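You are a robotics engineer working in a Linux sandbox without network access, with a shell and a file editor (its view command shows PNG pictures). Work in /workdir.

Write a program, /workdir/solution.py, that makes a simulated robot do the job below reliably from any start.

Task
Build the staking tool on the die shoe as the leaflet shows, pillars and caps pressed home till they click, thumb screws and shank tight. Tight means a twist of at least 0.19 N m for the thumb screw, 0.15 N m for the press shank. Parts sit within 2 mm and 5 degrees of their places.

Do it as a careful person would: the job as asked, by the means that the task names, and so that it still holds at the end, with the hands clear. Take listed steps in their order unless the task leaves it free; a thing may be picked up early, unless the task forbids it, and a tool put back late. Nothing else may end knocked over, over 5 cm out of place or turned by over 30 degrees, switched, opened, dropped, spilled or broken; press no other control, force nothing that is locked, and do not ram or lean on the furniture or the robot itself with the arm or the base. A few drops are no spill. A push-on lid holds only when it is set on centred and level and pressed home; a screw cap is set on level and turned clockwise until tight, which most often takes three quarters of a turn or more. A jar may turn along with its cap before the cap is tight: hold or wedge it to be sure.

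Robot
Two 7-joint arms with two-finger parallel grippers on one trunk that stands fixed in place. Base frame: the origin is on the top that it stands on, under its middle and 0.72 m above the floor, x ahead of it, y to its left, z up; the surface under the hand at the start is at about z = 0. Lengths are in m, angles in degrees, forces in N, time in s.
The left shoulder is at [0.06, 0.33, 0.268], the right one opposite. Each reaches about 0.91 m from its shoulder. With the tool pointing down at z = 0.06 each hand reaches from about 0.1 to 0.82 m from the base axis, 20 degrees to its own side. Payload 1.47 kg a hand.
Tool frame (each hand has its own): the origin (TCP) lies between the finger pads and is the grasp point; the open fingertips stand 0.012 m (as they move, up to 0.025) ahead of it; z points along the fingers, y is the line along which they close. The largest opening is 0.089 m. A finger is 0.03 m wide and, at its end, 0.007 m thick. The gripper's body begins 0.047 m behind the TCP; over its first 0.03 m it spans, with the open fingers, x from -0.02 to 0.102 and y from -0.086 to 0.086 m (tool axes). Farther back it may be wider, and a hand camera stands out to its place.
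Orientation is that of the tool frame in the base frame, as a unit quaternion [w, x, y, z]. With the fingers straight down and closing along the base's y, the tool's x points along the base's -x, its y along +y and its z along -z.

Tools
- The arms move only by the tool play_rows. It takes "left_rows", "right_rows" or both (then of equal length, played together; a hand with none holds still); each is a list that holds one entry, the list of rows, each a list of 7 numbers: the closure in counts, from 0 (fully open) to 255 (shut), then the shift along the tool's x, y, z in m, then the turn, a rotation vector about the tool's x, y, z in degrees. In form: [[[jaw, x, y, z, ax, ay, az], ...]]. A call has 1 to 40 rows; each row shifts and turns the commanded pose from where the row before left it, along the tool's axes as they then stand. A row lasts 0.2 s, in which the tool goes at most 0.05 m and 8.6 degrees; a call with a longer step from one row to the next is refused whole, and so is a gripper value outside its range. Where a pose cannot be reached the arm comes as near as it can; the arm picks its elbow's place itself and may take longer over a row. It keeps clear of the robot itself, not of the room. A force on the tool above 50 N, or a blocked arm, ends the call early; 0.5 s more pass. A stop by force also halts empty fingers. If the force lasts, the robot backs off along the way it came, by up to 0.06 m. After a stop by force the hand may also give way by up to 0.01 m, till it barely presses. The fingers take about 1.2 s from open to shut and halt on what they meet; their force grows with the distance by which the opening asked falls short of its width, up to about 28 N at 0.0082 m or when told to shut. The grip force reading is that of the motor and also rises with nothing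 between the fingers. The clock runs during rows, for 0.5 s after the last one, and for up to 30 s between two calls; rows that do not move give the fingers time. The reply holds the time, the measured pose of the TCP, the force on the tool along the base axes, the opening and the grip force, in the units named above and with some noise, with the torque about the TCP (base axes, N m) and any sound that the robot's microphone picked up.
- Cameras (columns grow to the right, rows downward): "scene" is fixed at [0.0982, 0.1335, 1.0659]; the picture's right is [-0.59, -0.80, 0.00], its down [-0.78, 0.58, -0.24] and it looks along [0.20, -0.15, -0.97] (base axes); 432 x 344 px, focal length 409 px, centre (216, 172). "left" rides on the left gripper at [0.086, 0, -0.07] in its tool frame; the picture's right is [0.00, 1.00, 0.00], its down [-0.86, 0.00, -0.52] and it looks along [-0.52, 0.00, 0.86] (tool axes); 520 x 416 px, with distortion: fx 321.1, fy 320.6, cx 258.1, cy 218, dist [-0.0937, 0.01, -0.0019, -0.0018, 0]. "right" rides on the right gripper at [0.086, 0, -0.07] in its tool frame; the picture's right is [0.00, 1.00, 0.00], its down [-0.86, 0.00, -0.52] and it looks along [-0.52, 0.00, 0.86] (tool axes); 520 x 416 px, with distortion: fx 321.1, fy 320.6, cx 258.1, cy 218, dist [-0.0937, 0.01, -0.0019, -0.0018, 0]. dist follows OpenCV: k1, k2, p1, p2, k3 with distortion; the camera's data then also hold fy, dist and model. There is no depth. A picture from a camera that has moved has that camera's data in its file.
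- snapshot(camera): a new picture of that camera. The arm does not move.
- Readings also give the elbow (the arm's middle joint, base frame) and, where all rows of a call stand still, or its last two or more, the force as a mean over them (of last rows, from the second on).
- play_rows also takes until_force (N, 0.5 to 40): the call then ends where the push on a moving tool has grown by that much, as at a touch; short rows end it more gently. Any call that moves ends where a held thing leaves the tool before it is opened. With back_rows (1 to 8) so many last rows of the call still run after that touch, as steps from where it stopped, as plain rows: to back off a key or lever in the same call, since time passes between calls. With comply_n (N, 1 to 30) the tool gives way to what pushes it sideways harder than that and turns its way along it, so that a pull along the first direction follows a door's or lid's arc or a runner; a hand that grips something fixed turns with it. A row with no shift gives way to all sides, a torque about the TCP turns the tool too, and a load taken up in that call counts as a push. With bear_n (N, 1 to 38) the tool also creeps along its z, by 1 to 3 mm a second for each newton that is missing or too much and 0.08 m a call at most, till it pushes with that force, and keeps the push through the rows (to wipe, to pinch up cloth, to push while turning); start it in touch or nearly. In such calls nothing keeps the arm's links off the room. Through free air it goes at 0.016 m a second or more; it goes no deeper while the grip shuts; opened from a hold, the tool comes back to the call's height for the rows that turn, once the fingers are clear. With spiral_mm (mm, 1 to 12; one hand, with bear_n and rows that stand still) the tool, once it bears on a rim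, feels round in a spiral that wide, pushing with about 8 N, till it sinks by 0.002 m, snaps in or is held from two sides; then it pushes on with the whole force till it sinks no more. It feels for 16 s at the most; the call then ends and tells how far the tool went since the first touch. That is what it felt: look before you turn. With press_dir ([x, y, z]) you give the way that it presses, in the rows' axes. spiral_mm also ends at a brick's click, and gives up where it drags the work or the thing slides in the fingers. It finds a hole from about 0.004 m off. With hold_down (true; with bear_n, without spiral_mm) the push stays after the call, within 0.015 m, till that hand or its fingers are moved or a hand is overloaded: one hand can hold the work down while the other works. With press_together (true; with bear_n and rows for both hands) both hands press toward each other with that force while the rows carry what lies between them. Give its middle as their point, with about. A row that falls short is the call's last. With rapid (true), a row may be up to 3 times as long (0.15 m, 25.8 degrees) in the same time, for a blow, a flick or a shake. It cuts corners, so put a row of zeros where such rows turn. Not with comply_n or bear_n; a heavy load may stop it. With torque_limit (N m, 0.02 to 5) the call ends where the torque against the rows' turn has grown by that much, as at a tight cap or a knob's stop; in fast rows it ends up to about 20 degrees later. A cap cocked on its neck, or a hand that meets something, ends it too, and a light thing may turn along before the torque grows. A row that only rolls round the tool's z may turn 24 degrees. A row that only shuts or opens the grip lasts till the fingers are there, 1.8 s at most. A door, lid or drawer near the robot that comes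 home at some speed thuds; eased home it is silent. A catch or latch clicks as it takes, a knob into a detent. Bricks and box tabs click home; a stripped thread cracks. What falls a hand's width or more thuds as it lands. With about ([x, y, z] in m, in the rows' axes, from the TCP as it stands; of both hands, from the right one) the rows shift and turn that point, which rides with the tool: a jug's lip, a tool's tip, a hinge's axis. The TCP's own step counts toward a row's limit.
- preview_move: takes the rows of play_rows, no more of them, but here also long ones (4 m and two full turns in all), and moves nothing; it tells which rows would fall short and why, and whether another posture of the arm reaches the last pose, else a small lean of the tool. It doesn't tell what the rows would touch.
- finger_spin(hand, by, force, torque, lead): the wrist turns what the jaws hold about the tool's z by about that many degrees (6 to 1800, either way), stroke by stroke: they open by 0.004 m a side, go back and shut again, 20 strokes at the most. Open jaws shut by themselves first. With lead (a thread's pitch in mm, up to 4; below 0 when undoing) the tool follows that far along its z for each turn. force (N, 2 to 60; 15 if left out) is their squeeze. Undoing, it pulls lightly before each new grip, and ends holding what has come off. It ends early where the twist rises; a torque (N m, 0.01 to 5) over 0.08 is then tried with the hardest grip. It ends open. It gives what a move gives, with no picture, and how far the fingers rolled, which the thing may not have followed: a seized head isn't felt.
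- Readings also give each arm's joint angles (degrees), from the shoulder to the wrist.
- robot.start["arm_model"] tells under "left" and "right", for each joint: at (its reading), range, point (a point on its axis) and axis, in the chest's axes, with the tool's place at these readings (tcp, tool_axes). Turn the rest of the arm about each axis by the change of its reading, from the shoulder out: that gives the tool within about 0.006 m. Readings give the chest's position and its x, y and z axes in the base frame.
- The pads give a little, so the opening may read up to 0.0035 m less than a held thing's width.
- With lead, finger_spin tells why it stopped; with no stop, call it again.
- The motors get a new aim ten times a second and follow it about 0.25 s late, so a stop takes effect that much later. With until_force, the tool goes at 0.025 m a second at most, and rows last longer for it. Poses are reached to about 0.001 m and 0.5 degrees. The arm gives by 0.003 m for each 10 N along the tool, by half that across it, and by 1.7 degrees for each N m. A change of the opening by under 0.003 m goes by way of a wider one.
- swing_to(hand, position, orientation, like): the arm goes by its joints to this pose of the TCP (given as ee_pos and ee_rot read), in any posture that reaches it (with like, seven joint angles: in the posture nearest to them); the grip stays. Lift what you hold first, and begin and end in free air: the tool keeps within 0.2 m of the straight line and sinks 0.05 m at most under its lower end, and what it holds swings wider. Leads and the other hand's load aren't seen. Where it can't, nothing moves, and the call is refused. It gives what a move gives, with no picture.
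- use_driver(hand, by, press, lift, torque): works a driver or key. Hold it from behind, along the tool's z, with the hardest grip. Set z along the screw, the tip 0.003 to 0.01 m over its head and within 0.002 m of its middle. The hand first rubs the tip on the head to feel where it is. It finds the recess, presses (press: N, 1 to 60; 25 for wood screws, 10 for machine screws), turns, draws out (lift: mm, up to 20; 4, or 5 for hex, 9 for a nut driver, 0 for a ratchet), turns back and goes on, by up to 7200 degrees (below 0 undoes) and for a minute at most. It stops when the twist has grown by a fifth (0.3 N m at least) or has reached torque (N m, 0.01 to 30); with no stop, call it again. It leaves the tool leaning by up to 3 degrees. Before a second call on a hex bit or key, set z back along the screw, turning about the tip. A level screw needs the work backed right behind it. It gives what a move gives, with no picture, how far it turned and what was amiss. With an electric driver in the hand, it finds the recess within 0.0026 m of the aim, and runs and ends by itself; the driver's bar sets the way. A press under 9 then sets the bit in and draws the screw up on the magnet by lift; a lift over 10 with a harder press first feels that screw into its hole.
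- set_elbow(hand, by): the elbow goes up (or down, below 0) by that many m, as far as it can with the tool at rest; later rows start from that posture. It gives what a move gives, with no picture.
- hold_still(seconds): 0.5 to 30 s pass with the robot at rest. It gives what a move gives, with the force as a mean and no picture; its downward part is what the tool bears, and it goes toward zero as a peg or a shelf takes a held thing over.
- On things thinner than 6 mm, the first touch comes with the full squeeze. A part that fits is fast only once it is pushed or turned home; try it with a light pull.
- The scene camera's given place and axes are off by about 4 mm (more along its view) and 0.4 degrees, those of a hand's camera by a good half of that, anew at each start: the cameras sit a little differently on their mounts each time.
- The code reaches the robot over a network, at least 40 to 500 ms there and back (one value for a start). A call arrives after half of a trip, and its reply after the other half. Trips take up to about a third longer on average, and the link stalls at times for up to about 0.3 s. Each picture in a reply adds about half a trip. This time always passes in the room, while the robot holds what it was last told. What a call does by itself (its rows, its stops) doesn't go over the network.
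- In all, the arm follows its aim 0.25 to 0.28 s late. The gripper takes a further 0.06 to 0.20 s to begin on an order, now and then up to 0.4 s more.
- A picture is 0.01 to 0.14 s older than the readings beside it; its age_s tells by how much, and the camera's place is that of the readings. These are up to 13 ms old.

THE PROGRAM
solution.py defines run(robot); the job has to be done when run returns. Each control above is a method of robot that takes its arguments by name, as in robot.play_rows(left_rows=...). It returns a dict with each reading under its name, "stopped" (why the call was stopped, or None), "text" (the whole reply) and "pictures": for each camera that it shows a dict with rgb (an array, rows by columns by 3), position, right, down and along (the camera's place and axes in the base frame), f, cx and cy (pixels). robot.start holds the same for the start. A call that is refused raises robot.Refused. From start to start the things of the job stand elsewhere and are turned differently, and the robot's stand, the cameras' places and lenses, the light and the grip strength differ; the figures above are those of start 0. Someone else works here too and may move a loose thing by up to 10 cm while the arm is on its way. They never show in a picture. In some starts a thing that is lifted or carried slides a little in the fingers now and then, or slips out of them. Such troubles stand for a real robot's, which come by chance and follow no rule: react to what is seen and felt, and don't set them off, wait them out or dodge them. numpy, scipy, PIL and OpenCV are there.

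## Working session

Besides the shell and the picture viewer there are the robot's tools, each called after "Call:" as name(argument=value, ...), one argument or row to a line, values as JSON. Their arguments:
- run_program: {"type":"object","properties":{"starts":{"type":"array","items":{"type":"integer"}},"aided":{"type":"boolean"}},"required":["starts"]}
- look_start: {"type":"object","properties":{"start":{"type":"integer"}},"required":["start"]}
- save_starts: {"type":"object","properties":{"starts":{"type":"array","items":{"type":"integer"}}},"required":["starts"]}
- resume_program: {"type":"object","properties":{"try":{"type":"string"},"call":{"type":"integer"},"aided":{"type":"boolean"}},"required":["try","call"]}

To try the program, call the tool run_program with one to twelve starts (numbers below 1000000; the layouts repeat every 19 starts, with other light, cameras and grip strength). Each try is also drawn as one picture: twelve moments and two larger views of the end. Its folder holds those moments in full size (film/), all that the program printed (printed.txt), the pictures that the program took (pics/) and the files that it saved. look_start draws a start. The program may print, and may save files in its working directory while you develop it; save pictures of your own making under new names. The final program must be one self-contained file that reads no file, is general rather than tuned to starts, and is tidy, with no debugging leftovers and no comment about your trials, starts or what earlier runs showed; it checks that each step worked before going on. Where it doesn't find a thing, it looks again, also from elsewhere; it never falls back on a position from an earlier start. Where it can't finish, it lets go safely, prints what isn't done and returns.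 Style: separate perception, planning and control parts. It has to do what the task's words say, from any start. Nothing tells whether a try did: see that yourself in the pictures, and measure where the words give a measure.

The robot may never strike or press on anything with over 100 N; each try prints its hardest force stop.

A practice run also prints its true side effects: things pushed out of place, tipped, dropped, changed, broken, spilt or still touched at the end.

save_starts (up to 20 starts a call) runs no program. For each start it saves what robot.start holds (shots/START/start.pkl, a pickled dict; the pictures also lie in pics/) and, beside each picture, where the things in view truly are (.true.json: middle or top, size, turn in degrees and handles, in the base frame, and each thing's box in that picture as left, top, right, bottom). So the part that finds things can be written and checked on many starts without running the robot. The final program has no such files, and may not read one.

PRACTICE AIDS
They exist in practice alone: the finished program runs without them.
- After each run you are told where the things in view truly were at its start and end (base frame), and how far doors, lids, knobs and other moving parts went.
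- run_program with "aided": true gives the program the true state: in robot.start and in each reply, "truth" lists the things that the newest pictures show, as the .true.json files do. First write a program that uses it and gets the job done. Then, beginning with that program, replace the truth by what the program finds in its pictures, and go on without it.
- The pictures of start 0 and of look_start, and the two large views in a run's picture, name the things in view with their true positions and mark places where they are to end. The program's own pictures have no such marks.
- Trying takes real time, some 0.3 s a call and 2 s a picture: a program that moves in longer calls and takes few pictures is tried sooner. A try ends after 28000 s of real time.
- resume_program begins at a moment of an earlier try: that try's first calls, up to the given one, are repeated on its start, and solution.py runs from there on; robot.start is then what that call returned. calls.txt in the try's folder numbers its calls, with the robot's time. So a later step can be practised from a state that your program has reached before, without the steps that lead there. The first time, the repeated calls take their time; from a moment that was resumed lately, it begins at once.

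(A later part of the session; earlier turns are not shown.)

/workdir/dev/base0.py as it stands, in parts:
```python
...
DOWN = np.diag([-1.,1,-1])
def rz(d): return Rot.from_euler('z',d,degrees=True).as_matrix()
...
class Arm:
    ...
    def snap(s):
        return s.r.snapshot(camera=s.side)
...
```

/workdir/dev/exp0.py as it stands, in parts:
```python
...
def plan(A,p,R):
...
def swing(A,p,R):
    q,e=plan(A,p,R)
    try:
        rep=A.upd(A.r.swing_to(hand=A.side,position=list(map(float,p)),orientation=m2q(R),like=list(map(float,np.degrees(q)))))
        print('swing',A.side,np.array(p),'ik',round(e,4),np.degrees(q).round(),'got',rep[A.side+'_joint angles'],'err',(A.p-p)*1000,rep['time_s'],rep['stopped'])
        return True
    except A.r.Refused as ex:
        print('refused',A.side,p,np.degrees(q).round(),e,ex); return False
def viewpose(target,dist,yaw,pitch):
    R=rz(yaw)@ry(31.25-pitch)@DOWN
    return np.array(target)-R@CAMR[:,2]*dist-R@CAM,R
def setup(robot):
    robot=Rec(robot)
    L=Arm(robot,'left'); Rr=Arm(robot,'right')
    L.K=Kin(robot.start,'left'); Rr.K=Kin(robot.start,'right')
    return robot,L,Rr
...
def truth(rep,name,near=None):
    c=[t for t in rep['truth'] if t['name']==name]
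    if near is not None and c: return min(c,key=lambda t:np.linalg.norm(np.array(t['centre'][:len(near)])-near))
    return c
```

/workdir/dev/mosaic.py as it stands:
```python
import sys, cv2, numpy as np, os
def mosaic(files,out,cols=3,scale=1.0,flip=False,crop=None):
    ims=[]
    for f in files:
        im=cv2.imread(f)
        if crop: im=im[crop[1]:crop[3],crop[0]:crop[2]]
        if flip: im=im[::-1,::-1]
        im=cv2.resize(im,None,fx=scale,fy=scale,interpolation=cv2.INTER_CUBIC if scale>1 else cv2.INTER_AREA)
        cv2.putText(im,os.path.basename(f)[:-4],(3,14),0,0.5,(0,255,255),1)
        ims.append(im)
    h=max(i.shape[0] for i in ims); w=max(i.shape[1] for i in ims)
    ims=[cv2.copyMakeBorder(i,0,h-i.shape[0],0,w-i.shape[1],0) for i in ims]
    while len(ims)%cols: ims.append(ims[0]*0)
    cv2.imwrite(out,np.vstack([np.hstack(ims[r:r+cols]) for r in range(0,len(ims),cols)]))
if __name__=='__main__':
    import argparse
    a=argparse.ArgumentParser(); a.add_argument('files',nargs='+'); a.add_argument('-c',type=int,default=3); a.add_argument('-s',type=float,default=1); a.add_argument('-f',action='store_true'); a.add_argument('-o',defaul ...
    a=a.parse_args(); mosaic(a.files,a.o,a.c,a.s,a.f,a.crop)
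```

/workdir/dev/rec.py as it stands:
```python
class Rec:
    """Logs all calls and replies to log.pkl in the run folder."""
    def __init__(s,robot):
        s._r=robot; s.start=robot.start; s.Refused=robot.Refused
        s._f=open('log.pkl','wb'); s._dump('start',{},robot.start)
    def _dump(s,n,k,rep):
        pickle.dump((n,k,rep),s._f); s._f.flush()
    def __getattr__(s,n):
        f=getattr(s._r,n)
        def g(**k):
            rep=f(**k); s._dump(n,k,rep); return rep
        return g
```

View /workdir/tmp/m.png

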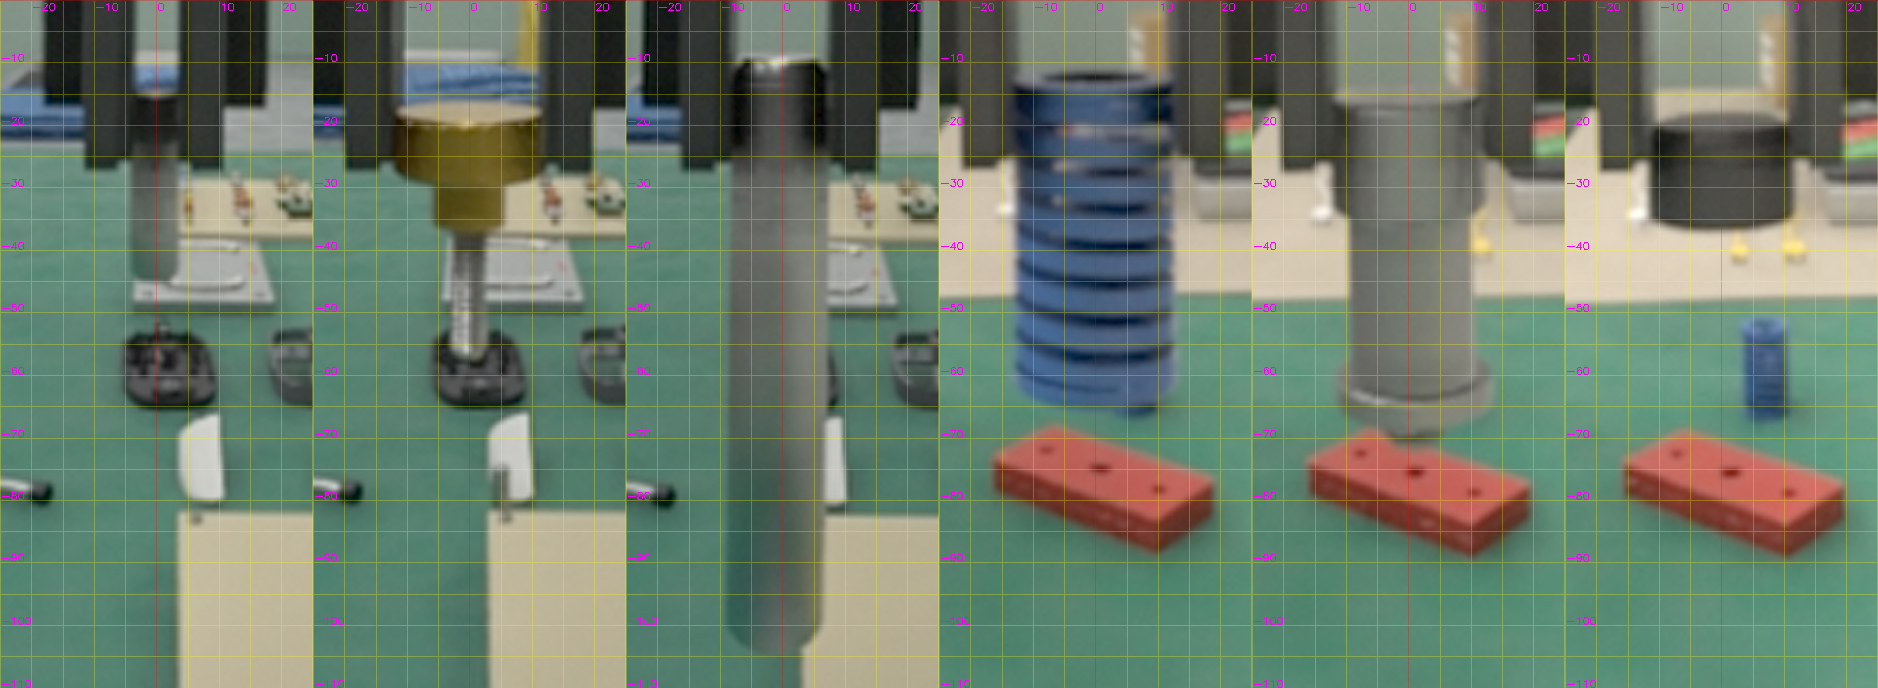

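View /workdir/tmp/m2.png

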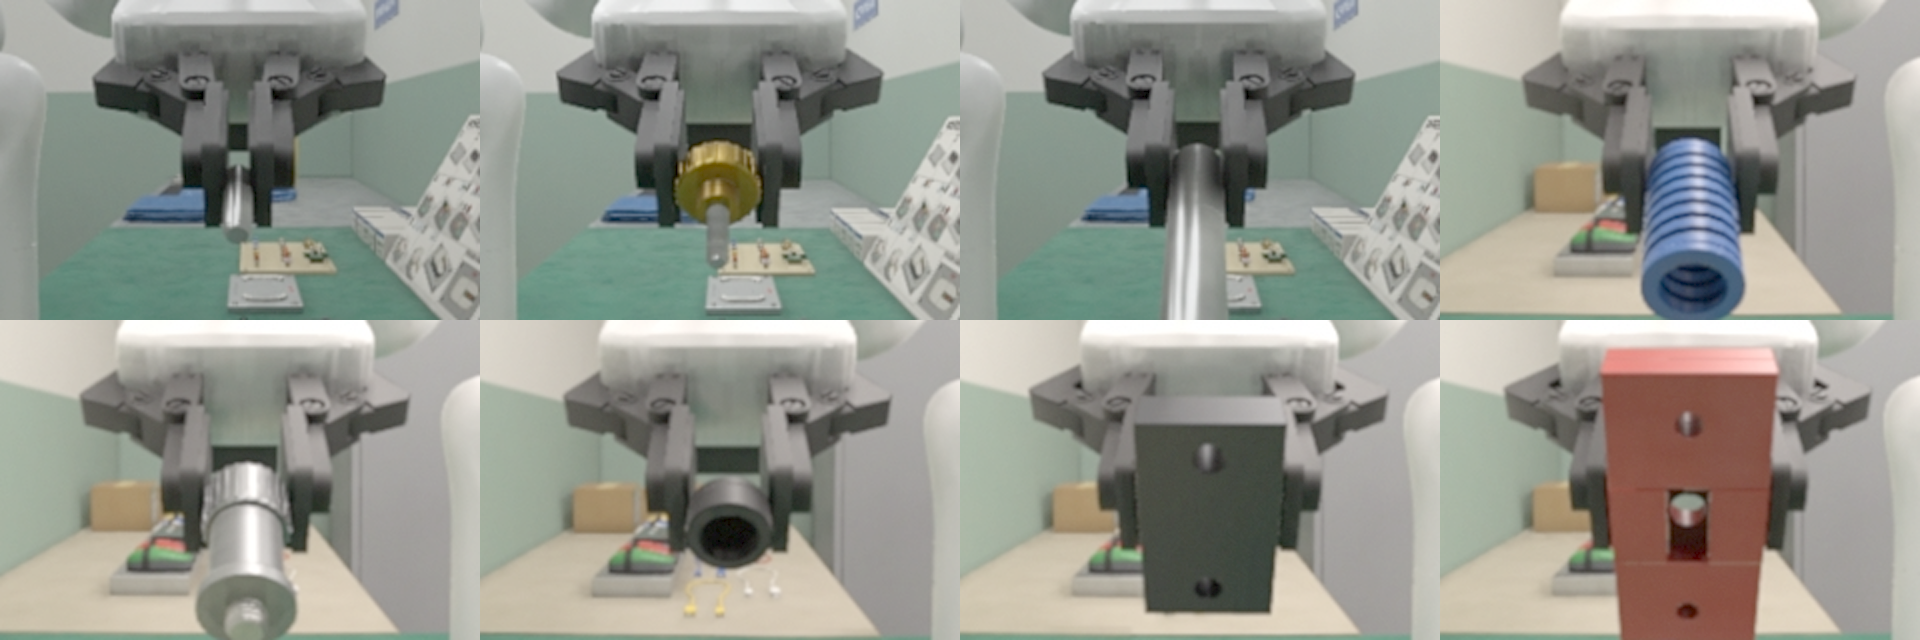

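```bash
cd /workdir
cat dev/base0.py dev/rec.py dev/kin0.py dev/exp0.py > solution.py; cat >> solution.py <<'E'
def look(A,target,dist,opts):
    for yaw,pitch in opts:
        p,R=viewpose(target,dist,yaw,pitch)
        q,e=plan(A,p,R)
        if e<1e-3 and swing(A,p,R):
            A.snap(); return True
    print('NO VIEW',target)
def park(A):
    sg=1 if A.side=='left' else -1
    swing(A,[0.22,0.72*sg,0.32],rz(90*sg)@DOWN)
def run(robot):
    t0=time.time(); print('start',t0)
    robot,L,Rr=setup(robot)
    pil=truth(robot.start,'guide pillar'); S=np.array([pil[0]['centre'][0]-0.105,min(p['centre'][1] for p in pil)-0.285,0.02])
    park(L)
    for A,sg in ((Rr,-1),(L,1)):
        for x,y in [(0.44,0.1),(0.44,0.3),(0.44,0.5),(0.24,0.55),(0.24,0.38),(0.22,0.2),(0.22,0.02)]:
            look(A,[x,y*sg,0],0.33,[(90*sg,8),(135*sg,8),(45*sg,8),(90*sg,25),(180,8)])
        for yaw,pitch,d in [(45,30,0.2),(90,0,0.2),(180,20,0.2),(270,25,0.22)]:
            look(A,S,d,[(yaw*sg,pitch),(yaw*sg+20,pitch)])
        park(A)
    robot.snapshot(camera='scene')
    print('end',time.time(),time.time()-t0)
E
```

```text
(no output)
```

Call:
run_program(
  starts=[1,2,3,5,6,16],
  aided=true,
)

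```text
start 1: the program ran to its end; ended at 75 s after 48 calls; force stops 0; side effects: none; picture: runs/007_start1/film.png
truly, at the start (base frame, m): anvil block middle [0.406, -0.064, 0.008], turned 154.0 degrees; punch plate middle [0.505, -0.2, 0.006], turned -162.0 degrees; backing plate middle [0.379, 0.035, 0.008], turned -84.0 degrees; dowel pin middle [0.593, 0.366, 0.015], turned 34.0 degrees; stop post middle [0.205, 0.448, 0.029], turned -124.0 degrees; die spring middle [0.304, 0.034, 0.024], turned -85.0 degrees; staking punch middle [0.452, 0.149, 0.004], turned 171.0 degrees; dowel pin middle [0.24, 0.376, 0.015], turned -157.0 degrees; stop post middle [0.557, 0.56, 0.029], turned -25.0 degrees; staking punch middle [0.201, 0.208, 0.004], turned -15.0 degrees; guide pillar middle [0.423, 0.535, 0.05], turned -90.0 degrees; thumb screw middle [0.43, 0.234, 0.02], turned -25.0 degrees; pillar cap middle [0.214, 0.071, 0.008], turned -124.0 degrees; guide pillar middle [0.423, 0.485, 0.05], turned -90.0 degrees; thumb screw middle [0.377, 0.253, 0.02], turned 100.0 degrees; press shank middle [0.49, 0.397, 0.012], turned -86.0 degrees
truly, at the end (base frame, m): anvil block middle [0.406, -0.064, 0.008], turned 154.0 degrees; punch plate middle [0.505, -0.2, 0.006], turned -162.0 degrees; backing plate middle [0.379, 0.035, 0.008], turned -84.0 degrees; dowel pin middle [0.593, 0.366, 0.015], turned 34.0 degrees; stop post middle [0.205, 0.448, 0.029], turned -124.0 degrees; die spring middle [0.304, 0.034, 0.024], turned -85.0 degrees; staking punch middle [0.452, 0.149, 0.004], turned 171.0 degrees; dowel pin middle [0.24, 0.376, 0.015], turned -157.0 degrees; stop post middle [0.557, 0.56, 0.029], turned -25.0 degrees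; die spring middle [0.174, -0.008, 0.024], turned 114.0 degrees; staking punch middle [0.201, 0.208, 0.004], turned -15.0 degrees; guide pillar middle [0.423, 0.535, 0.05], turned -90.0 degrees; thumb screw middle [0.43, 0.234, 0.02], turned -25.0 degrees; pillar cap middle [0.214, 0.071, 0.008], turned -124.0 degrees; guide pillar middle [0.423, 0.485, 0.05], turned -90.0 degrees; thumb screw middle [0.377, 0.253, 0.02], turned 100.0 degrees
 [69.0, 26.1, -1.9, 101.5, -12.8, 49.0, 75.4] err [ 0.0815  0.1    -0.1045] 31.2 None
swing right [0.318  0.1849 0.1404] ik 0.0 [ 65.  29.  -0.  91.  -3.  66. 156.] got [65.2, 29.4, -1.1, 90.6, -2.3, 65.8, 155.5] err [-0.2     0.114  -0.0393] 33.9 None
swing right [ 0.22 -0.72  0.32] ik 0.0 [ -68.  -11.    0.  114.    0.   77. -158.] got [-65.1, -11.3, -2.3, 113.8, -0.5, 77.6, -157.3] err [0.1 0.5 0. ] 41.0 None
swing left [0.44   0.1054 0.2285] ik 0.0 [ 26. -11.  -4. 133.  26.  52. -83.] got [25.7, -11.2, -3.9, 132.7, 26.3, 52.5, -83.5] err [0.3    0.0528 0.275 ] 44.5 None
swing left [0.44   0.3054 0.2285] ik 0.0 [  -3.  -15.   -5.  134.   24.   66. -109.] got [-2.2, -14.8, -6.5, 133.9, 23.3, 66.4, -109.0] err [0.3    1.8528 0.575 ] 46.2 None
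swing left [0.44   0.5054 0.2285] ik 0.0 [ -33.    0.   -2.  117.   19.   78. -132.] got [-27.0, 0.2, -8.0, 116.7, 19.5, 77.6, -131.7] err [ 0.1    -0.4472 -0.025 ] 48.8 None
swing left [0.24   0.5554 0.2285] ik 0.0 [ -57.  -19.   -3.  135.   10.   84. -153.] got [-54.4, -19.1, -5.9, 135.0, 10.0, 84.0, -152.1] err [-0.4    -0.8472  0.075 ] 50.3 None
swing left [0.24   0.3854 0.2285] ik 0.0 [ -31.  -50.   -7.  156.   13.   87. -127.] got [-30.9, -50.1, -6.8, 156.3, 13.4, 87.1, -126.9] err [ 0.1    -1.2472 -0.325 ] 52.0 None
swing left [0.22   0.2054 0.2285] ik 0.0 [ 23. -73.  -9. 169.  14.  76. -72.] got [23.9, -73.1, -8.9, 168.4, 13.5, 76.4, -71.3] err [-0.1    -0.0472  0.775 ] 55.0 None
swing left [0.22   0.0254 0.2285] ik 0.0 [ 62. -40.  -5. 158.  13.  43. -41.] got [61.9, -40.3, -5.5, 158.1, 12.6, 43.2, -40.5] err [ 0.2    -0.0472  0.375 ] 56.9 None
swing left [0.307  0.189  0.1213] ik 0.0 [  29.  -28.   -0.  162.    1.   46. -107.] got [29.4, -27.6, -0.6, 161.8, 1.2, 46.3, -107.1] err [0.3976 0.6976 0.1566] 59.3 None
swing left [0.318  0.2372 0.1155] ik 0.0 [  10.  -29.  -11.  167.   36.   47. -116.] got [10.7, -29.0, -12.2, 167.2, 35.8, 47.3, -115.9] err [ 0.3     0.5975 -0.2424] 61.1 None
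swing left [0.3157 0.2    0.1225] ik 0.0 [ 27. -36.   3. 170.  -7.  36.  35.] got [26.9, -35.9, 3.7, 170.1, -6.3, 36.2, 34.9] err [-0.1185 -0.1     0.0955] 65.1 None
swing left [0.318  0.2151 0.1404] ik 0.0 [ 26. -29.   2. 158.  -6.  53. 121.] got [25.4, -28.7, 2.3, 158.7, -5.5, 52.8, 120.9] err [ 0.4    -0.114  -0.2393] 68.0 None
swing left [0.22 0.72 0.32] ik 0.0 [ -68.  -11.   -0.  114.   -0.   77. -158.] got [-62.1, -11.2, -5.0, 113.7, -1.1, 77.4, -156.7] err [0.5 0.5 0.4] 74.4 None
end 1797882062.6842508 79.3810555934906

start 2: the program ran to its end; ended at 79 s after 48 calls; force stops 0; side effects: none; picture: runs/007_start2/film.png
truly, at the start (base frame, m): anvil block middle [0.219, -0.008, 0.008], turned -165.0 degrees; punch plate middle [0.545, -0.24, 0.006], turned 19.0 degrees; backing plate middle [0.353, -0.177, 0.008], turned -5.0 degrees; dowel pin middle [0.45, 0.159, 0.015], turned 139.0 degrees; stop post middle [0.429, 0.066, 0.029], turned 156.0 degrees; die spring middle [0.251, -0.336, 0.024], turned 142.0 degrees; staking punch middle [0.129, 0.251, 0.004], turned 69.0 degrees; dowel pin middle [0.127, 0.149, 0.015], turned -79.0 degrees; stop post middle [0.478, -0.035, 0.029], turned 114.0 degrees; die spring middle [0.396, -0.406, 0.024], turned -103.0 degrees; staking punch middle [0.376, 0.082, 0.004], turned 161.0 degrees; guide pillar middle [0.423, 0.385, 0.05], turned -90.0 degrees; thumb screw middle [0.478, 0.1, 0.02], turned 149.0 degrees; pillar cap middle [0.204, -0.077, 0.008], turned -102.0 degrees; guide pillar middle [0.423, 0.335, 0.05], turned -90.0 degrees; thumb screw middle [0.207, 0.135, 0.02], turned -112.0 degrees
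truly, at the end (base frame, m): anvil block middle [0.219, -0.008, 0.008], turned -165.0 degrees; punch plate middle [0.545, -0.24, 0.006], turned 19.0 degrees; backing plate middle [0.353, -0.177, 0.008], turned -5.0 degrees; dowel pin middle [0.45, 0.159, 0.015], turned 139.0 degrees; stop post middle [0.429, 0.066, 0.029], turned 156.0 degrees; dowel pin middle [0.127, 0.149, 0.015], turned -79.0 degrees; stop post middle [0.478, -0.035, 0.029], turned 114.0 degrees; staking punch middle [0.376, 0.082, 0.004], turned 161.0 degrees; thumb screw middle [0.478, 0.1, 0.02], turned 149.0 degrees; pillar cap middle [0.204, -0.077, 0.008], turned -102.0 degrees; thumb screw middle [0.207, 0.135, 0.02], turned -112.0 degrees; pillar cap middle [0.351, -0.075, 0.008], turned -90.0 degrees; narrow yellow plug middle [0.288, -0.665, 0.004], turned 0.0 degrees; wide yellow plug middle [0.333, -0.667, 0.005], turned 0.0 degrees
1.] got [52.6, 3.2, 6.6, 133.8, -16.1, 38.2, 71.6] err [-0.0185  0.6    -0.2045] 31.6 None
swing right [0.318  0.0349 0.1404] ik 0.0 [ 56.   6.   0. 124.  -4.  55. 149.] got [52.4, 5.8, 3.9, 124.4, -4.6, 55.1, 149.3] err [-0.3     0.214  -0.3393] 34.6 None
swing right [ 0.22 -0.72  0.32] ik 0.0 [ -68.  -11.    0.  114.   -0.   77. -158.] got [-61.6, -11.2, -5.5, 113.7, -1.1, 77.6, -156.8] err [ 0.1  0.1 -0.1] 41.9 None
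swing left [0.44   0.1054 0.2285] ik 0.0 [ 26. -11.  -4. 133.  26.  52. -83.] got [24.3, -11.1, -2.7, 132.6, 26.8, 52.9, -83.6] err [-0.6    -0.2472  0.375 ] 45.0 None
swing left [0.44   0.3054 0.2285] ik 0.0 [  -3.  -15.   -5.  134.   24.   66. -109.] got [-2.2, -14.9, -6.2, 134.1, 23.4, 66.0, -108.7] err [ 0.4    -0.3472 -0.425 ] 47.7 None
swing left [0.44   0.5054 0.2285] ik 0.0 [ -33.    0.   -2.  117.   19.   78. -132.] got [-29.1, 0.5, -6.0, 116.3, 19.4, 78.1, -131.6] err [-0.2    -0.0472  0.075 ] 49.8 None
swing left [0.24   0.5554 0.2285] ik 0.0 [ -57.  -19.   -3.  135.   10.   84. -153.] got [-54.3, -19.0, -5.9, 134.9, 10.0, 84.1, -152.2] err [-0.3    -0.6472 -0.325 ] 51.6 None
swing left [0.24   0.3854 0.2285] ik 0.0 [ -31.  -50.   -7.  156.   13.   87. -127.] got [-31.0, -49.9, -7.3, 156.1, 13.3, 87.2, -127.3] err [-0.1     0.0528  0.775 ] 54.5 None
swing left [0.22   0.2054 0.2285] ik 0.0 [ 23. -73.  -9. 169.  14.  76. -72.] got [23.9, -73.1, -9.1, 168.4, 13.3, 76.4, -71.4] err [0.3    0.1528 0.675 ] 57.1 None
swing left [0.22   0.0254 0.2285] ik 0.0 [ 62. -40.  -5. 158.  13.  43. -41.] got [61.6, -40.2, -5.1, 158.1, 12.9, 43.2, -40.8] err [-0.1    -0.2472 -0.325 ] 59.3 None
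swing left [0.307  0.039  0.1213] ik 0.0 [ 49.  -7.  -0. 144.   2.  43. -87.] got [48.0, -7.3, 1.0, 144.3, 2.1, 42.8, -87.6] err [ 0.7976  0.4976 -0.5434] 61.6 None
swing left [0.318  0.0872 0.1155] ik 0.0 [  45.  -19.   -9.  162.   53.   28. -101.] got [44.5, -18.9, -9.7, 161.9, 53.2, 28.2, -101.2] err [ 0.1     0.6975 -0.0424] 64.2 None
swing left [0.3157 0.05   0.1225] ik 0.0 [ 48. -12.   2. 151. -15.  35.  62.] got [45.9, -11.8, 4.9, 150.8, -13.8, 34.7, 61.7] err [ 0.7815  0.6    -0.2045] 68.9 None
swing left [0.318  0.0651 0.1404] ik 0.0 [ 47.  -9.   1. 141.  -5.  52. 141.] got [44.8, -8.5, 3.1, 140.7, -5.0, 52.6, 141.2] err [0.6    0.386  0.7607] 71.9 None
swing left [0.22 0.72 0.32] ik 0.0 [ -68.  -11.   -0.  114.    0.   77. -158.] got [-61.6, -11.3, -5.5, 113.8, -1.1, 77.4, -156.6] err [0.3 0.1 0.2] 79.0 None
end 1797882039.4759526 77.53955292701721

start 3: the program ran to its end; ended at 73 s after 46 calls; force stops 0; side effects: none; picture: runs/007_start3/film.png
truly, at the start (base frame, m): anvil block middle [0.346, 0.173, 0.008], turned -40.0 degrees; punch plate middle [0.409, -0.177, 0.006], turned -91.0 degrees; backing plate middle [0.096, 0.083, 0.008], turned -35.0 degrees; stop post middle [0.143, 0.164, 0.029], turned 161.0 degrees; die spring middle [0.369, -0.016, 0.024], turned -161.0 degrees; staking punch middle [0.396, 0.479, 0.004], turned 91.0 degrees; dowel pin middle [0.381, 0.451, 0.015], turned -106.0 degrees; stop post middle [0.391, 0.385, 0.029], turned -49.0 degrees; die spring middle [0.259, -0.219, 0.024], turned -144.0 degrees; staking punch middle [0.471, 0.519, 0.004], turned -120.0 degrees; guide pillar middle [0.323, 0.485, 0.05], turned -90.0 degrees; thumb screw middle [0.387, 0.344, 0.02], turned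 -87.0 degrees; pillar cap middle [0.36, -0.306, 0.008], turned 16.0 degrees; guide pillar middle [0.323, 0.435, 0.05], turned -90.0 degrees; thumb screw middle [0.065, 0.166, 0.02], turned 155.0 degrees; pillar cap middle [0.307, -0.031, 0.008], turned -150.0 degrees
truly, at the end (base frame, m): anvil block middle [0.346, 0.173, 0.008], turned -40.0 degrees; punch plate middle [0.409, -0.177, 0.006], turned -91.0 degrees; backing plate middle [0.096, 0.083, 0.008], turned -35.0 degrees; dowel pin middle [0.132, 0.252, 0.015], turned 155.0 degrees; stop post middle [0.143, 0.164, 0.029], turned 161.0 degrees; die spring middle [0.369, -0.016, 0.024], turned -161.0 degrees; staking punch middle [0.396, 0.479, 0.004], turned 91.0 degrees; stop post middle [0.391, 0.385, 0.029], turned -49.0 degrees; die spring middle [0.259, -0.219, 0.024], turned -144.0 degrees; staking punch middle [0.471, 0.519, 0.004], turned -120.0 degrees; guide pillar middle [0.323, 0.485, 0.05], turned -90.0 degrees; thumb screw middle [0.387, 0.344, 0.02], turned -87.0 degrees; pillar cap middle [0.36, -0.306, 0.008], turned 16.0 degrees; guide pillar middle [0.323, 0.435, 0.05], turned -90.0 degrees; thumb screw middle [0.065, 0.166, 0.02], turned 155.0 degrees; pillar cap middle [0.307, -0.031, 0.008], turned -150.0 degrees
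.1, 66.0, 8.3, -78.8] err [ 0.1    -0.2975  0.3576] 25.3 None
swing right [0.2157 0.15   0.1225] ik 0.0 [ 77.  13.  -1. 121. -15.  45.  86.] got [78.5, 12.6, -2.9, 120.8, -14.6, 44.8, 85.8] err [-0.4185 -0.1    -0.3045] 29.8 None
swing right [0.218  0.1349 0.1404] ik 0.0 [ 72.  14.  -0. 113.  -2.  59. 163.] got [72.5, 13.8, -0.5, 113.6, -2.1, 58.3, 163.1] err [-0.2    -0.086  -0.3393] 32.5 None
swing right [ 0.22 -0.72  0.32] ik 0.0 [ -68.  -11.    0.  114.   -0.   77. -158.] got [-61.7, -11.2, -5.5, 113.7, -0.8, 77.5, -157.1] err [-0.3 -0.4 -0.2] 39.9 None
swing left [0.44   0.1054 0.2285] ik 0.0 [ 26. -11.  -4. 133.  26.  52. -83.] got [24.7, -11.3, -2.8, 132.8, 26.5, 52.5, -83.4] err [-0.7    -0.3472  0.175 ] 42.9 None
swing left [0.44   0.3054 0.2285] ik 0.0 [  -3.  -15.   -5.  134.   24.   66. -109.] got [-2.4, -15.2, -6.1, 134.3, 23.4, 66.1, -108.7] err [-0.5     0.8528  0.375 ] 44.7 None
swing left [0.44   0.5054 0.2285] ik 0.0 [ -33.    0.   -2.  117.   19.   78. -132.] got [-26.9, 0.0, -8.0, 116.9, 19.4, 77.5, -131.5] err [-0.1    -1.2472  0.175 ] 47.3 None
swing left [0.24   0.5554 0.2285] ik 0.0 [ -57.  -19.   -3.  135.   10.   84. -153.] got [-53.8, -18.4, -5.9, 134.3, 9.7, 84.3, -151.9] err [ 1.4     0.1528 -0.025 ] 49.8 None
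swing left [0.24   0.3854 0.2285] ik 0.0 [ -31.  -50.   -7.  156.   13.   87. -127.] got [-31.0, -49.8, -7.4, 156.2, 13.3, 87.1, -127.6] err [ 0.      0.1528 -0.625 ] 52.4 None
swing left [0.22   0.2054 0.2285] ik 0.0 [ 23. -73.  -9. 168.  14.  76. -72.] got [24.0, -73.0, -9.1, 168.5, 13.4, 76.3, -71.4] err [ 0.1     0.1528 -0.025 ] 54.8 None
swing left [0.22   0.0254 0.2285] ik 0.0 [ 62. -40.  -5. 158.  13.  43. -41.] got [61.8, -40.3, -5.5, 158.2, 12.7, 43.2, -40.8] err [0.3    0.0528 0.175 ] 56.8 None
swing left [0.207  0.139  0.1213] ik 0.0 [ 52. -40.  -1. 170.   1.  50. -84.] got [52.1, -40.5, -1.0, 169.9, 1.1, 50.4, -84.2] err [-0.0024  0.5976 -0.2434] 59.1 None
NO VIEW [0.218 0.15  0.02 ]
swing left [0.2157 0.15   0.1225] ik 0.0 [ 53. -49.   4. 176.  -8.  47.  61.] got [51.6, -49.2, 5.6, 175.7, -6.9, 47.2, 60.0] err [ 0.4815  0.7    -0.3045] 63.5 None
swing left [0.218  0.1651 0.1404] ik 0.0 [ 48. -41.   2. 166.  -3.  60. 141.] got [45.6, -41.3, 4.2, 165.8, -1.4, 60.2, 139.4] err [-0.2     0.486   0.2607] 66.3 None
swing left [0.22 0.72 0.32] ik 0.0 [ -68.  -11.   -0.  114.    0.   77. -158.] got [-62.4, -11.1, -4.8, 113.6, -0.9, 77.5, -157.0] err [-0.1  0.8 -0.2] 73.2 None
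end 1797882041.6359017 78.24814772605896

start 5: the program ran to its end; ended at 72 s after 48 calls; force stops 0; side effects: none; picture: runs/007_start5/film.png
truly, at the start (base frame, m): anvil block middle [0.285, -0.343, 0.008], turned -176.0 degrees; punch plate middle [0.367, -0.108, 0.006], turned 174.0 degrees; backing plate middle [0.137, 0.129, 0.008], turned -72.0 degrees; dowel pin middle [0.383, 0.089, 0.015], turned 99.0 degrees; die spring middle [0.115, -0.058, 0.024], turned 127.0 degrees; staking punch middle [0.428, 0.122, 0.004], turned 166.0 degrees; stop post middle [0.434, 0.359, 0.029], turned -117.0 degrees; die spring middle [0.283, -0.021, 0.024], turned 9.0 degrees; staking punch middle [0.401, 0.026, 0.004], turned 171.0 degrees; guide pillar middle [0.373, 0.485, 0.05], turned -90.0 degrees; pillar cap middle [0.328, -0.198, 0.008], turned 66.0 degrees; guide pillar middle [0.373, 0.435, 0.05], turned -90.0 degrees; thumb screw middle [0.268, 0.268, 0.008], turned 175.0 degrees; pillar cap middle [0.345, 0.087, 0.008], turned -4.0 degrees; press shank middle [0.397, 0.576, 0.028], turned 176.0 degrees; leaflet middle [0.577, 0.15, 0.133], turned -90.0 degrees
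truly, at the end (base frame, m): anvil block middle [0.285, -0.343, 0.008], turned -176.0 degrees; punch plate middle [0.367, -0.108, 0.006], turned 174.0 degrees; backing plate middle [0.137, 0.129, 0.008], turned -72.0 degrees; dowel pin middle [0.383, 0.089, 0.015], turned 99.0 degrees; die spring middle [0.115, -0.058, 0.024], turned 127.0 degrees; staking punch middle [0.428, 0.122, 0.004], turned 166.0 degrees; stop post middle [0.434, 0.359, 0.029], turned -117.0 degrees; die spring middle [0.283, -0.021, 0.024], turned 9.0 degrees; guide pillar middle [0.373, 0.485, 0.05], turned -90.0 degrees; thumb screw middle [0.179, 0.298, 0.02], turned -106.0 degrees; pillar cap middle [0.328, -0.198, 0.008], turned 66.0 degrees; guide pillar middle [0.373, 0.435, 0.05], turned -90.0 degrees; thumb screw middle [0.268, 0.268, 0.008], turned 175.0 degrees; pillar cap middle [0.345, 0.087, 0.008], turned -4.0 degrees; press shank middle [0.397, 0.576, 0.028], turned 176.0 degrees; palm cover middle [0.408, 0.681, 0.01], turned -95.0 degrees
 [70.7, 14.9, -0.7, 117.9, -14.8, 44.3, 80.6] err [ 0.6815 -0.2    -0.1045] 30.7 None
swing right [0.268  0.1349 0.1404] ik 0.0 [ 67.  17.  -0. 109.  -3.  60. 158.] got [66.9, 16.8, 0.0, 109.4, -2.8, 59.3, 158.5] err [-0.2    -0.086   0.1607] 33.4 None
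swing right [ 0.22 -0.72  0.32] ik 0.0 [ -68.  -11.   -0.  114.    0.   77. -158.] got [-62.4, -11.3, -4.8, 113.8, -0.9, 77.4, -157.0] err [-0.3 -0.2  0.1] 40.7 None
swing left [0.44   0.1054 0.2285] ik 0.0 [ 26. -11.  -4. 133.  26.  52. -83.] got [25.5, -11.1, -3.7, 132.7, 26.4, 52.5, -83.1] err [ 0.1    -0.1472  0.275 ] 43.6 None
swing left [0.44   0.3054 0.2285] ik 0.0 [  -3.  -15.   -5.  134.   24.   66. -109.] got [-2.6, -15.0, -6.0, 134.2, 23.6, 66.1, -108.9] err [-0.2     0.6528 -0.325 ] 45.4 None
swing left [0.44   0.5054 0.2285] ik 0.0 [ -33.    0.   -2.  117.   19.   78. -132.] got [-25.8, 0.3, -9.3, 116.7, 19.4, 77.5, -131.7] err [-0.2     0.6528 -0.725 ] 47.1 None
swing left [0.24   0.5554 0.2285] ik 0.0 [ -57.  -19.   -3.  134.   10.   85. -153.] got [-54.2, -18.7, -6.2, 134.7, 10.0, 84.2, -152.2] err [-0.5     0.5528 -0.325 ] 48.7 None
swing left [0.24   0.3854 0.2285] ik 0.0 [ -31.  -50.   -7.  156.   13.   87. -127.] got [-30.8, -49.7, -7.4, 156.2, 13.2, 87.1, -127.3] err [-0.3    -0.0472 -0.525 ] 50.4 None
swing left [0.22   0.2054 0.2285] ik 0.0 [ 23. -73.  -9. 168.  14.  76. -72.] got [24.0, -73.0, -8.9, 168.5, 13.5, 76.3, -71.4] err [ 0.     -0.6472  0.175 ] 52.7 None
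swing left [0.22   0.0254 0.2285] ik 0.0 [ 62. -40.  -5. 158.  13.  43. -41.] got [61.7, -40.3, -5.4, 158.2, 13.0, 43.2, -40.9] err [ 0.3    -0.1472  0.175 ] 54.5 None
swing left [0.257  0.139  0.1213] ik 0.0 [ 44. -31.  -0. 164.   1.  47. -93.] got [44.1, -30.6, -1.3, 164.0, 1.3, 46.6, -93.0] err [ 0.3976  0.2976 -0.1434] 56.6 None
swing left [0.268  0.1872 0.1155] ik 0.0 [ 25. -45. -14. 178.  31.  42. -98.] got [25.5, -45.1, -15.1, 178.1, 30.5, 42.1, -98.2] err [-0.4     0.8975  0.2576] 58.4 None
swing left [0.2657 0.15   0.1225] ik 0.0 [ 43. -38.   4. 171.  -9.  40.  52.] got [42.8, -38.4, 3.7, 170.9, -8.8, 39.8, 52.1] err [-0.0185 -0.1     0.0955] 62.4 None
swing left [0.268  0.1651 0.1404] ik 0.0 [ 40. -32.   2. 160.  -5.  56. 134.] got [37.8, -31.7, 4.1, 160.3, -3.1, 55.5, 133.1] err [-0.1     0.086   0.0607] 65.2 None
swing left [0.22 0.72 0.32] ik 0.0 [ -68.  -11.   -0.  114.   -0.   77. -158.] got [-63.9, -11.3, -3.4, 113.8, -0.6, 77.5, -157.3] err [-0.2 -0.1  0.1] 71.8 None
end 1797882059.5020878 77.02673411369324

start 6: the program ran to its end; ended at 77 s after 48 calls; force stops 0; side effects: none; picture: runs/007_start6/film.png
truly, at the start (base frame, m): anvil block middle [0.348, -0.227, 0.008], turned 61.0 degrees; punch plate middle [0.4, -0.365, 0.006], turned -172.0 degrees; backing plate middle [0.136, -0.187, 0.008], turned -147.0 degrees; dowel pin middle [0.455, 0.162, 0.015], turned 127.0 degrees; stop post middle [0.469, -0.137, 0.029], turned 159.0 degrees; die spring middle [0.505, -0.261, 0.024], turned 21.0 degrees; staking punch middle [0.412, 0.335, 0.004], turned -25.0 degrees; dowel pin middle [0.452, 0.3, 0.015], turned 83.0 degrees; stop post middle [0.169, 0.178, 0.029], turned -114.0 degrees; die spring middle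 [0.423, -0.265, 0.024], turned -34.0 degrees; staking punch middle [0.372, -0.077, 0.004], turned 165.0 degrees; guide pillar middle [0.423, 0.285, 0.05], turned -90.0 degrees; thumb screw middle [0.234, 0.083, 0.02], turned -122.0 degrees; pillar cap middle [0.144, -0.074, 0.008], turned 166.0 degrees; guide pillar middle [0.423, 0.235, 0.05], turned -90.0 degrees; thumb screw middle [0.31, -0.154, 0.02], turned 117.0 degrees
truly, at the end (base frame, m): anvil block middle [0.348, -0.227, 0.008], turned 61.0 degrees; punch plate middle [0.4, -0.365, 0.006], turned -172.0 degrees; backing plate middle [0.136, -0.187, 0.008], turned -147.0 degrees; stop post middle [0.469, -0.137, 0.029], turned 159.0 degrees; stop post middle [0.169, 0.178, 0.029], turned -114.0 degrees; die spring middle [0.423, -0.265, 0.024], turned -34.0 degrees; staking punch middle [0.372, -0.077, 0.004], turned 165.0 degrees; guide pillar middle [0.423, 0.285, 0.05], turned -90.0 degrees; thumb screw middle [0.234, 0.083, 0.02], turned -122.0 degrees; pillar cap middle [0.144, -0.074, 0.008], turned 166.0 degrees; guide pillar middle [0.423, 0.235, 0.05], turned -90.0 degrees; thumb screw middle [0.31, -0.154, 0.02], turned 117.0 degrees; pillar cap middle [0.466, -0.067, 0.008], turned -12.0 degrees; press shank middle [0.475, 0.075, 0.028], turned 165.0 degrees; narrow yellow plug middle [0.288, -0.765, 0.004], turned 0.0 degrees; wide yellow plug middle [0.333, -0.767, 0.005], turned 0.0 degrees
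, -12.0, 5.0, 150.9, -13.5, 34.6, 61.5] err [ 0.1815 -0.2     0.3955] 28.9 None
swing right [ 0.318  -0.0651  0.1404] ik 0.0 [ 47.  -9.   1. 141.  -5.  52. 141.] got [42.7, -8.8, 5.2, 141.2, -4.5, 52.1, 140.7] err [-0.1    -0.386  -0.0393] 32.0 None
swing right [ 0.22 -0.72  0.32] ik 0.0 [ -68.  -11.   -0.  114.   -0.   77. -158.] got [-64.3, -11.1, -3.0, 113.7, -0.7, 77.5, -157.2] err [ 0.1 -0.5 -0.4] 39.1 None
swing left [0.44   0.1054 0.2285] ik 0.0 [ 26. -11.  -4. 133.  26.  52. -83.] got [25.3, -11.3, -3.7, 133.1, 26.9, 52.2, -84.0] err [ 0.      0.6528 -0.425 ] 42.8 None
swing left [0.44   0.3054 0.2285] ik 0.0 [  -3.  -15.   -5.  134.   24.   66. -109.] got [-2.4, -15.0, -5.9, 134.1, 23.5, 66.1, -108.8] err [ 0.3    -1.2472  0.175 ] 45.5 None
swing left [0.44   0.5054 0.2285] ik 0.0 [ -33.    0.   -2.  117.   19.   78. -132.] got [-28.8, 0.3, -6.3, 116.6, 19.5, 77.7, -131.9] err [ 0.     -0.0472 -0.825 ] 47.6 None
swing left [0.24   0.5554 0.2285] ik 0.0 [ -57.  -19.   -3.  135.   10.   84. -153.] got [-54.1, -18.9, -5.8, 134.7, 9.8, 84.1, -152.1] err [ 0.5    -0.6472 -0.125 ] 50.2 None
swing left [0.24   0.3854 0.2285] ik 0.0 [ -31.  -50.   -7.  156.   13.   87. -127.] got [-30.7, -49.9, -7.0, 156.1, 13.2, 87.1, -126.9] err [ 0.4    -0.8472  0.075 ] 52.3 None
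swing left [0.22   0.2054 0.2285] ik 0.0 [ 23. -73.  -9. 168.  14.  76. -72.] got [23.9, -73.2, -8.9, 168.7, 13.4, 76.2, -71.5] err [ 0.2    -0.1472 -0.625 ] 54.7 None
swing left [0.22   0.0254 0.2285] ik 0.0 [ 62. -40.  -5. 158.  13.  43. -41.] got [61.9, -40.4, -5.6, 158.3, 12.9, 43.0, -40.8] err [ 0.      0.4528 -0.425 ] 56.9 None
swing left [ 0.307  -0.061   0.1213] ik 0.0 [ 57.   7.  -0. 128.   2.  45. -79.] got [56.9, 7.0, 0.3, 127.5, 1.8, 45.4, -79.3] err [ 0.7976  0.0976 -0.2434] 59.3 None
swing left [ 0.318  -0.0128  0.1155] ik 0.0 [ 54.  -5.  -3. 150.  62.  22. -96.] got [51.4, -5.3, -0.8, 149.8, 62.4, 21.6, -95.7] err [ 0.6    -0.0025  0.4576] 62.0 None
swing left [ 0.3157 -0.05    0.1225] ik 0.0 [ 59.   3.   0. 134. -16.  38.  71.] got [51.8, 3.2, 7.5, 133.9, -16.6, 38.2, 71.9] err [ 0.3815 -0.2     0.2955] 66.7 None
swing left [ 0.318  -0.0349  0.1404] ik 0.0 [ 56.   6.   0. 124.  -4.  55. 149.] got [51.6, 5.8, 4.7, 124.4, -4.7, 55.0, 149.4] err [ 0.2    -0.414  -0.4393] 69.6 None
swing left [0.22 0.72 0.32] ik 0.0 [ -68.  -11.   -0.  114.    0.   77. -158.] got [-63.0, -11.2, -4.3, 113.7, -0.7, 77.5, -156.9] err [-0.1  0.1 -0.6] 76.9 None
end 1797882044.0343387 80.43423795700073

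start 16: the program ran to its end; ended at 76 s after 48 calls; force stops 0; side effects: none; picture: runs/007_start16/film.png
truly, at the start (base frame, m): anvil block middle [0.195, -0.276, 0.008], turned -84.0 degrees; punch plate middle [0.394, -0.309, 0.006], turned 37.0 degrees; backing plate middle [0.143, -0.522, 0.008], turned 120.0 degrees; dowel pin middle [0.477, 0.05, 0.015], turned 44.0 degrees; stop post middle [0.505, 0.256, 0.029], turned 48.0 degrees; die spring middle [0.224, -0.108, 0.024], turned 80.0 degrees; staking punch middle [0.401, -0.142, 0.004], turned -128.0 degrees; dowel pin middle [0.203, -0.01, 0.015], turned 34.0 degrees; stop post middle [0.24, 0.255, 0.029], turned -90.0 degrees; die spring middle [0.446, -0.503, 0.024], turned -108.0 degrees; staking punch middle [0.457, 0.113, 0.004], turned 8.0 degrees; guide pillar middle [0.423, 0.185, 0.05], turned -90.0 degrees; thumb screw middle [0.564, 0.133, 0.02], turned -144.0 degrees; pillar cap middle [0.229, -0.516, 0.008], turned -173.0 degrees; guide pillar middle [0.423, 0.135, 0.05], turned -90.0 degrees; thumb screw middle [0.254, -0.235, 0.02], turned 62.0 degrees
truly, at the end (base frame, m): anvil block middle [0.195, -0.276, 0.008], turned -84.0 degrees; punch plate middle [0.394, -0.309, 0.006], turned 37.0 degrees; backing plate middle [0.143, -0.522, 0.008], turned 120.0 degrees; die spring middle [0.224, -0.108, 0.024], turned 80.0 degrees; staking punch middle [0.401, -0.142, 0.004], turned -128.0 degrees; dowel pin middle [0.203, -0.01, 0.015], turned 34.0 degrees; stop post middle [0.24, 0.255, 0.029], turned -90.0 degrees; die spring middle [0.446, -0.503, 0.024], turned -108.0 degrees; pillar cap middle [0.229, -0.516, 0.008], turned -173.0 degrees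; thumb screw middle [0.254, -0.235, 0.02], turned 62.0 degrees; press shank middle [0.447, -0.219, 0.028], turned 118.0 degrees; narrow yellow plug middle [0.288, -0.865, 0.004], turned 0.0 degrees; wide yellow plug middle [0.333, -0.867, 0.005], turned 0.0 degrees; wireless mouse base middle [0.283, 0.429, 0.008], turned -86.0 degrees
, -28.1, 6.1, 164.8, -7.3, 34.5, 44.4] err [-0.2185  0.2     0.4955] 29.4 None
swing right [ 0.318  -0.1651  0.1404] ik 0.0 [ 34. -22.   2. 154.  -6.  52. 129.] got [34.5, -22.4, 1.2, 153.8, -5.9, 52.3, 129.4] err [ 0.     -0.386  -0.2393] 32.3 None
swing right [ 0.22 -0.72  0.32] ik 0.0 [ -68.  -11.    0.  114.    0.   77. -158.] got [-62.7, -11.1, -4.5, 113.6, -0.8, 77.6, -157.0] err [ 0.  -0.1 -0.1] 39.0 None
swing left [0.44   0.1054 0.2285] ik 0.0 [ 26. -11.  -4. 133.  26.  52. -83.] got [25.3, -11.3, -3.6, 132.9, 26.7, 52.6, -83.8] err [-0.6    -0.1472  0.175 ] 42.2 None
swing left [0.44   0.3054 0.2285] ik 0.0 [  -3.  -15.   -5.  134.   24.   66. -109.] got [-2.4, -15.0, -5.9, 134.3, 23.4, 66.0, -108.7] err [-0.2    -0.8472 -1.125 ] 44.8 None
swing left [0.44   0.5054 0.2285] ik 0.0 [ -33.    0.   -2.  117.   19.   78. -132.] got [-28.3, 0.4, -6.8, 116.7, 19.5, 77.5, -131.8] err [ 0.3     0.3528 -1.125 ] 46.9 None
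swing left [0.24   0.5554 0.2285] ik 0.0 [ -57.  -19.   -3.  135.   10.   84. -153.] got [-54.3, -18.6, -5.4, 134.5, 9.7, 84.2, -151.8] err [ 1.1    -0.0472  0.175 ] 49.4 None
swing left [0.24   0.3854 0.2285] ik 0.0 [ -31.  -50.   -7.  156.   13.   87. -127.] got [-31.1, -49.7, -7.3, 156.2, 13.5, 87.0, -127.4] err [ 0.7    -0.0472 -0.225 ] 52.0 None
swing left [0.22   0.2054 0.2285] ik 0.0 [ 23. -73.  -9. 169.  14.  76. -72.] got [23.9, -73.1, -8.8, 168.4, 13.3, 76.5, -71.4] err [-0.2     0.4528  0.275 ] 54.4 None
swing left [0.22   0.0254 0.2285] ik 0.0 [ 62. -40.  -5. 158.  13.  43. -41.] got [61.7, -40.1, -5.3, 158.1, 12.8, 43.1, -40.7] err [ 0.3    -0.2472 -0.525 ] 56.4 None
swing left [ 0.307  -0.161   0.1213] ik 0.0 [ 63.  22.   0. 107.   1.  51. -73.] got [62.6, 21.5, 0.3, 107.3, 1.3, 50.8, -73.1] err [ 0.5976 -0.0024 -0.0434] 59.0 None
swing left [ 0.318  -0.1128  0.1155] ik 0.0 [ 55.   8.   4. 136.  59.  17. -85.] got [48.7, 7.8, 10.8, 135.7, 57.5, 16.8, -83.7] err [0.2    0.3975 0.7576] 61.5 None
swing left [ 0.3157 -0.15    0.1225] ik 0.0 [ 67.  18.  -2. 114. -14.  44.  75.] got [67.1, 18.0, -2.2, 113.6, -13.8, 44.4, 74.6] err [ 0.7815  0.3    -0.0045] 65.9 None
swing left [ 0.318  -0.1349  0.1404] ik 0.0 [ 62.  21.  -0. 104.  -3.  61. 154.] got [61.8, 20.7, 0.1, 103.8, -3.2, 60.9, 153.7] err [ 0.7     0.486  -0.2393] 68.8 None
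swing left [0.22 0.72 0.32] ik 0.0 [ -68.  -11.    0.  114.   -0.   77. -158.] got [-65.5, -11.1, -2.2, 113.6, -0.2, 77.6, -157.4] err [-0.3  0.4  0.5] 76.0 None
end 1797882041.8336122 78.89550542831421
```

```bash
cd /workdir; grep -h '^start\|^end\|NO VIEW\|refused' runs/00[7-9]*/printed.txt runs/01*/printed.txt | cut -c1-260; ls runs
```

```text
start 1797881983.3031957
end 1797882062.6842508 79.3810555934906
start 1797881962.9381084
end 1797882041.8336122 78.89550542831421
start 1797881961.9364007
end 1797882039.4759526 77.53955292701721
start 1797881963.3877547
NO VIEW [0.218 0.15  0.02 ]
end 1797882041.6359017 78.24814772605896
start 1797881982.4753544
end 1797882059.5020878 77.02673411369324
start 1797881963.6001015
end 1797882044.0343387 80.43423795700073
002_start1
003_start0
004_start0
005_start0
006_start0
007_start1
007_start16
007_start2
007_start3
007_start5
007_start6grep: runs/01*/printed.txt: No such file or directory
```

```bash
cd /workdir/runs/007_start3/pics; python3 /workdir/dev/mosaic.py -c 4 -s 0.9 $(ls *_right.png | tail -n +2 | head -7 | sed -n '1p;6,7p') $(ls *_left.png | tail -n +2 | head -7) $(ls *_scene.png)
```

```text
(no output)
```

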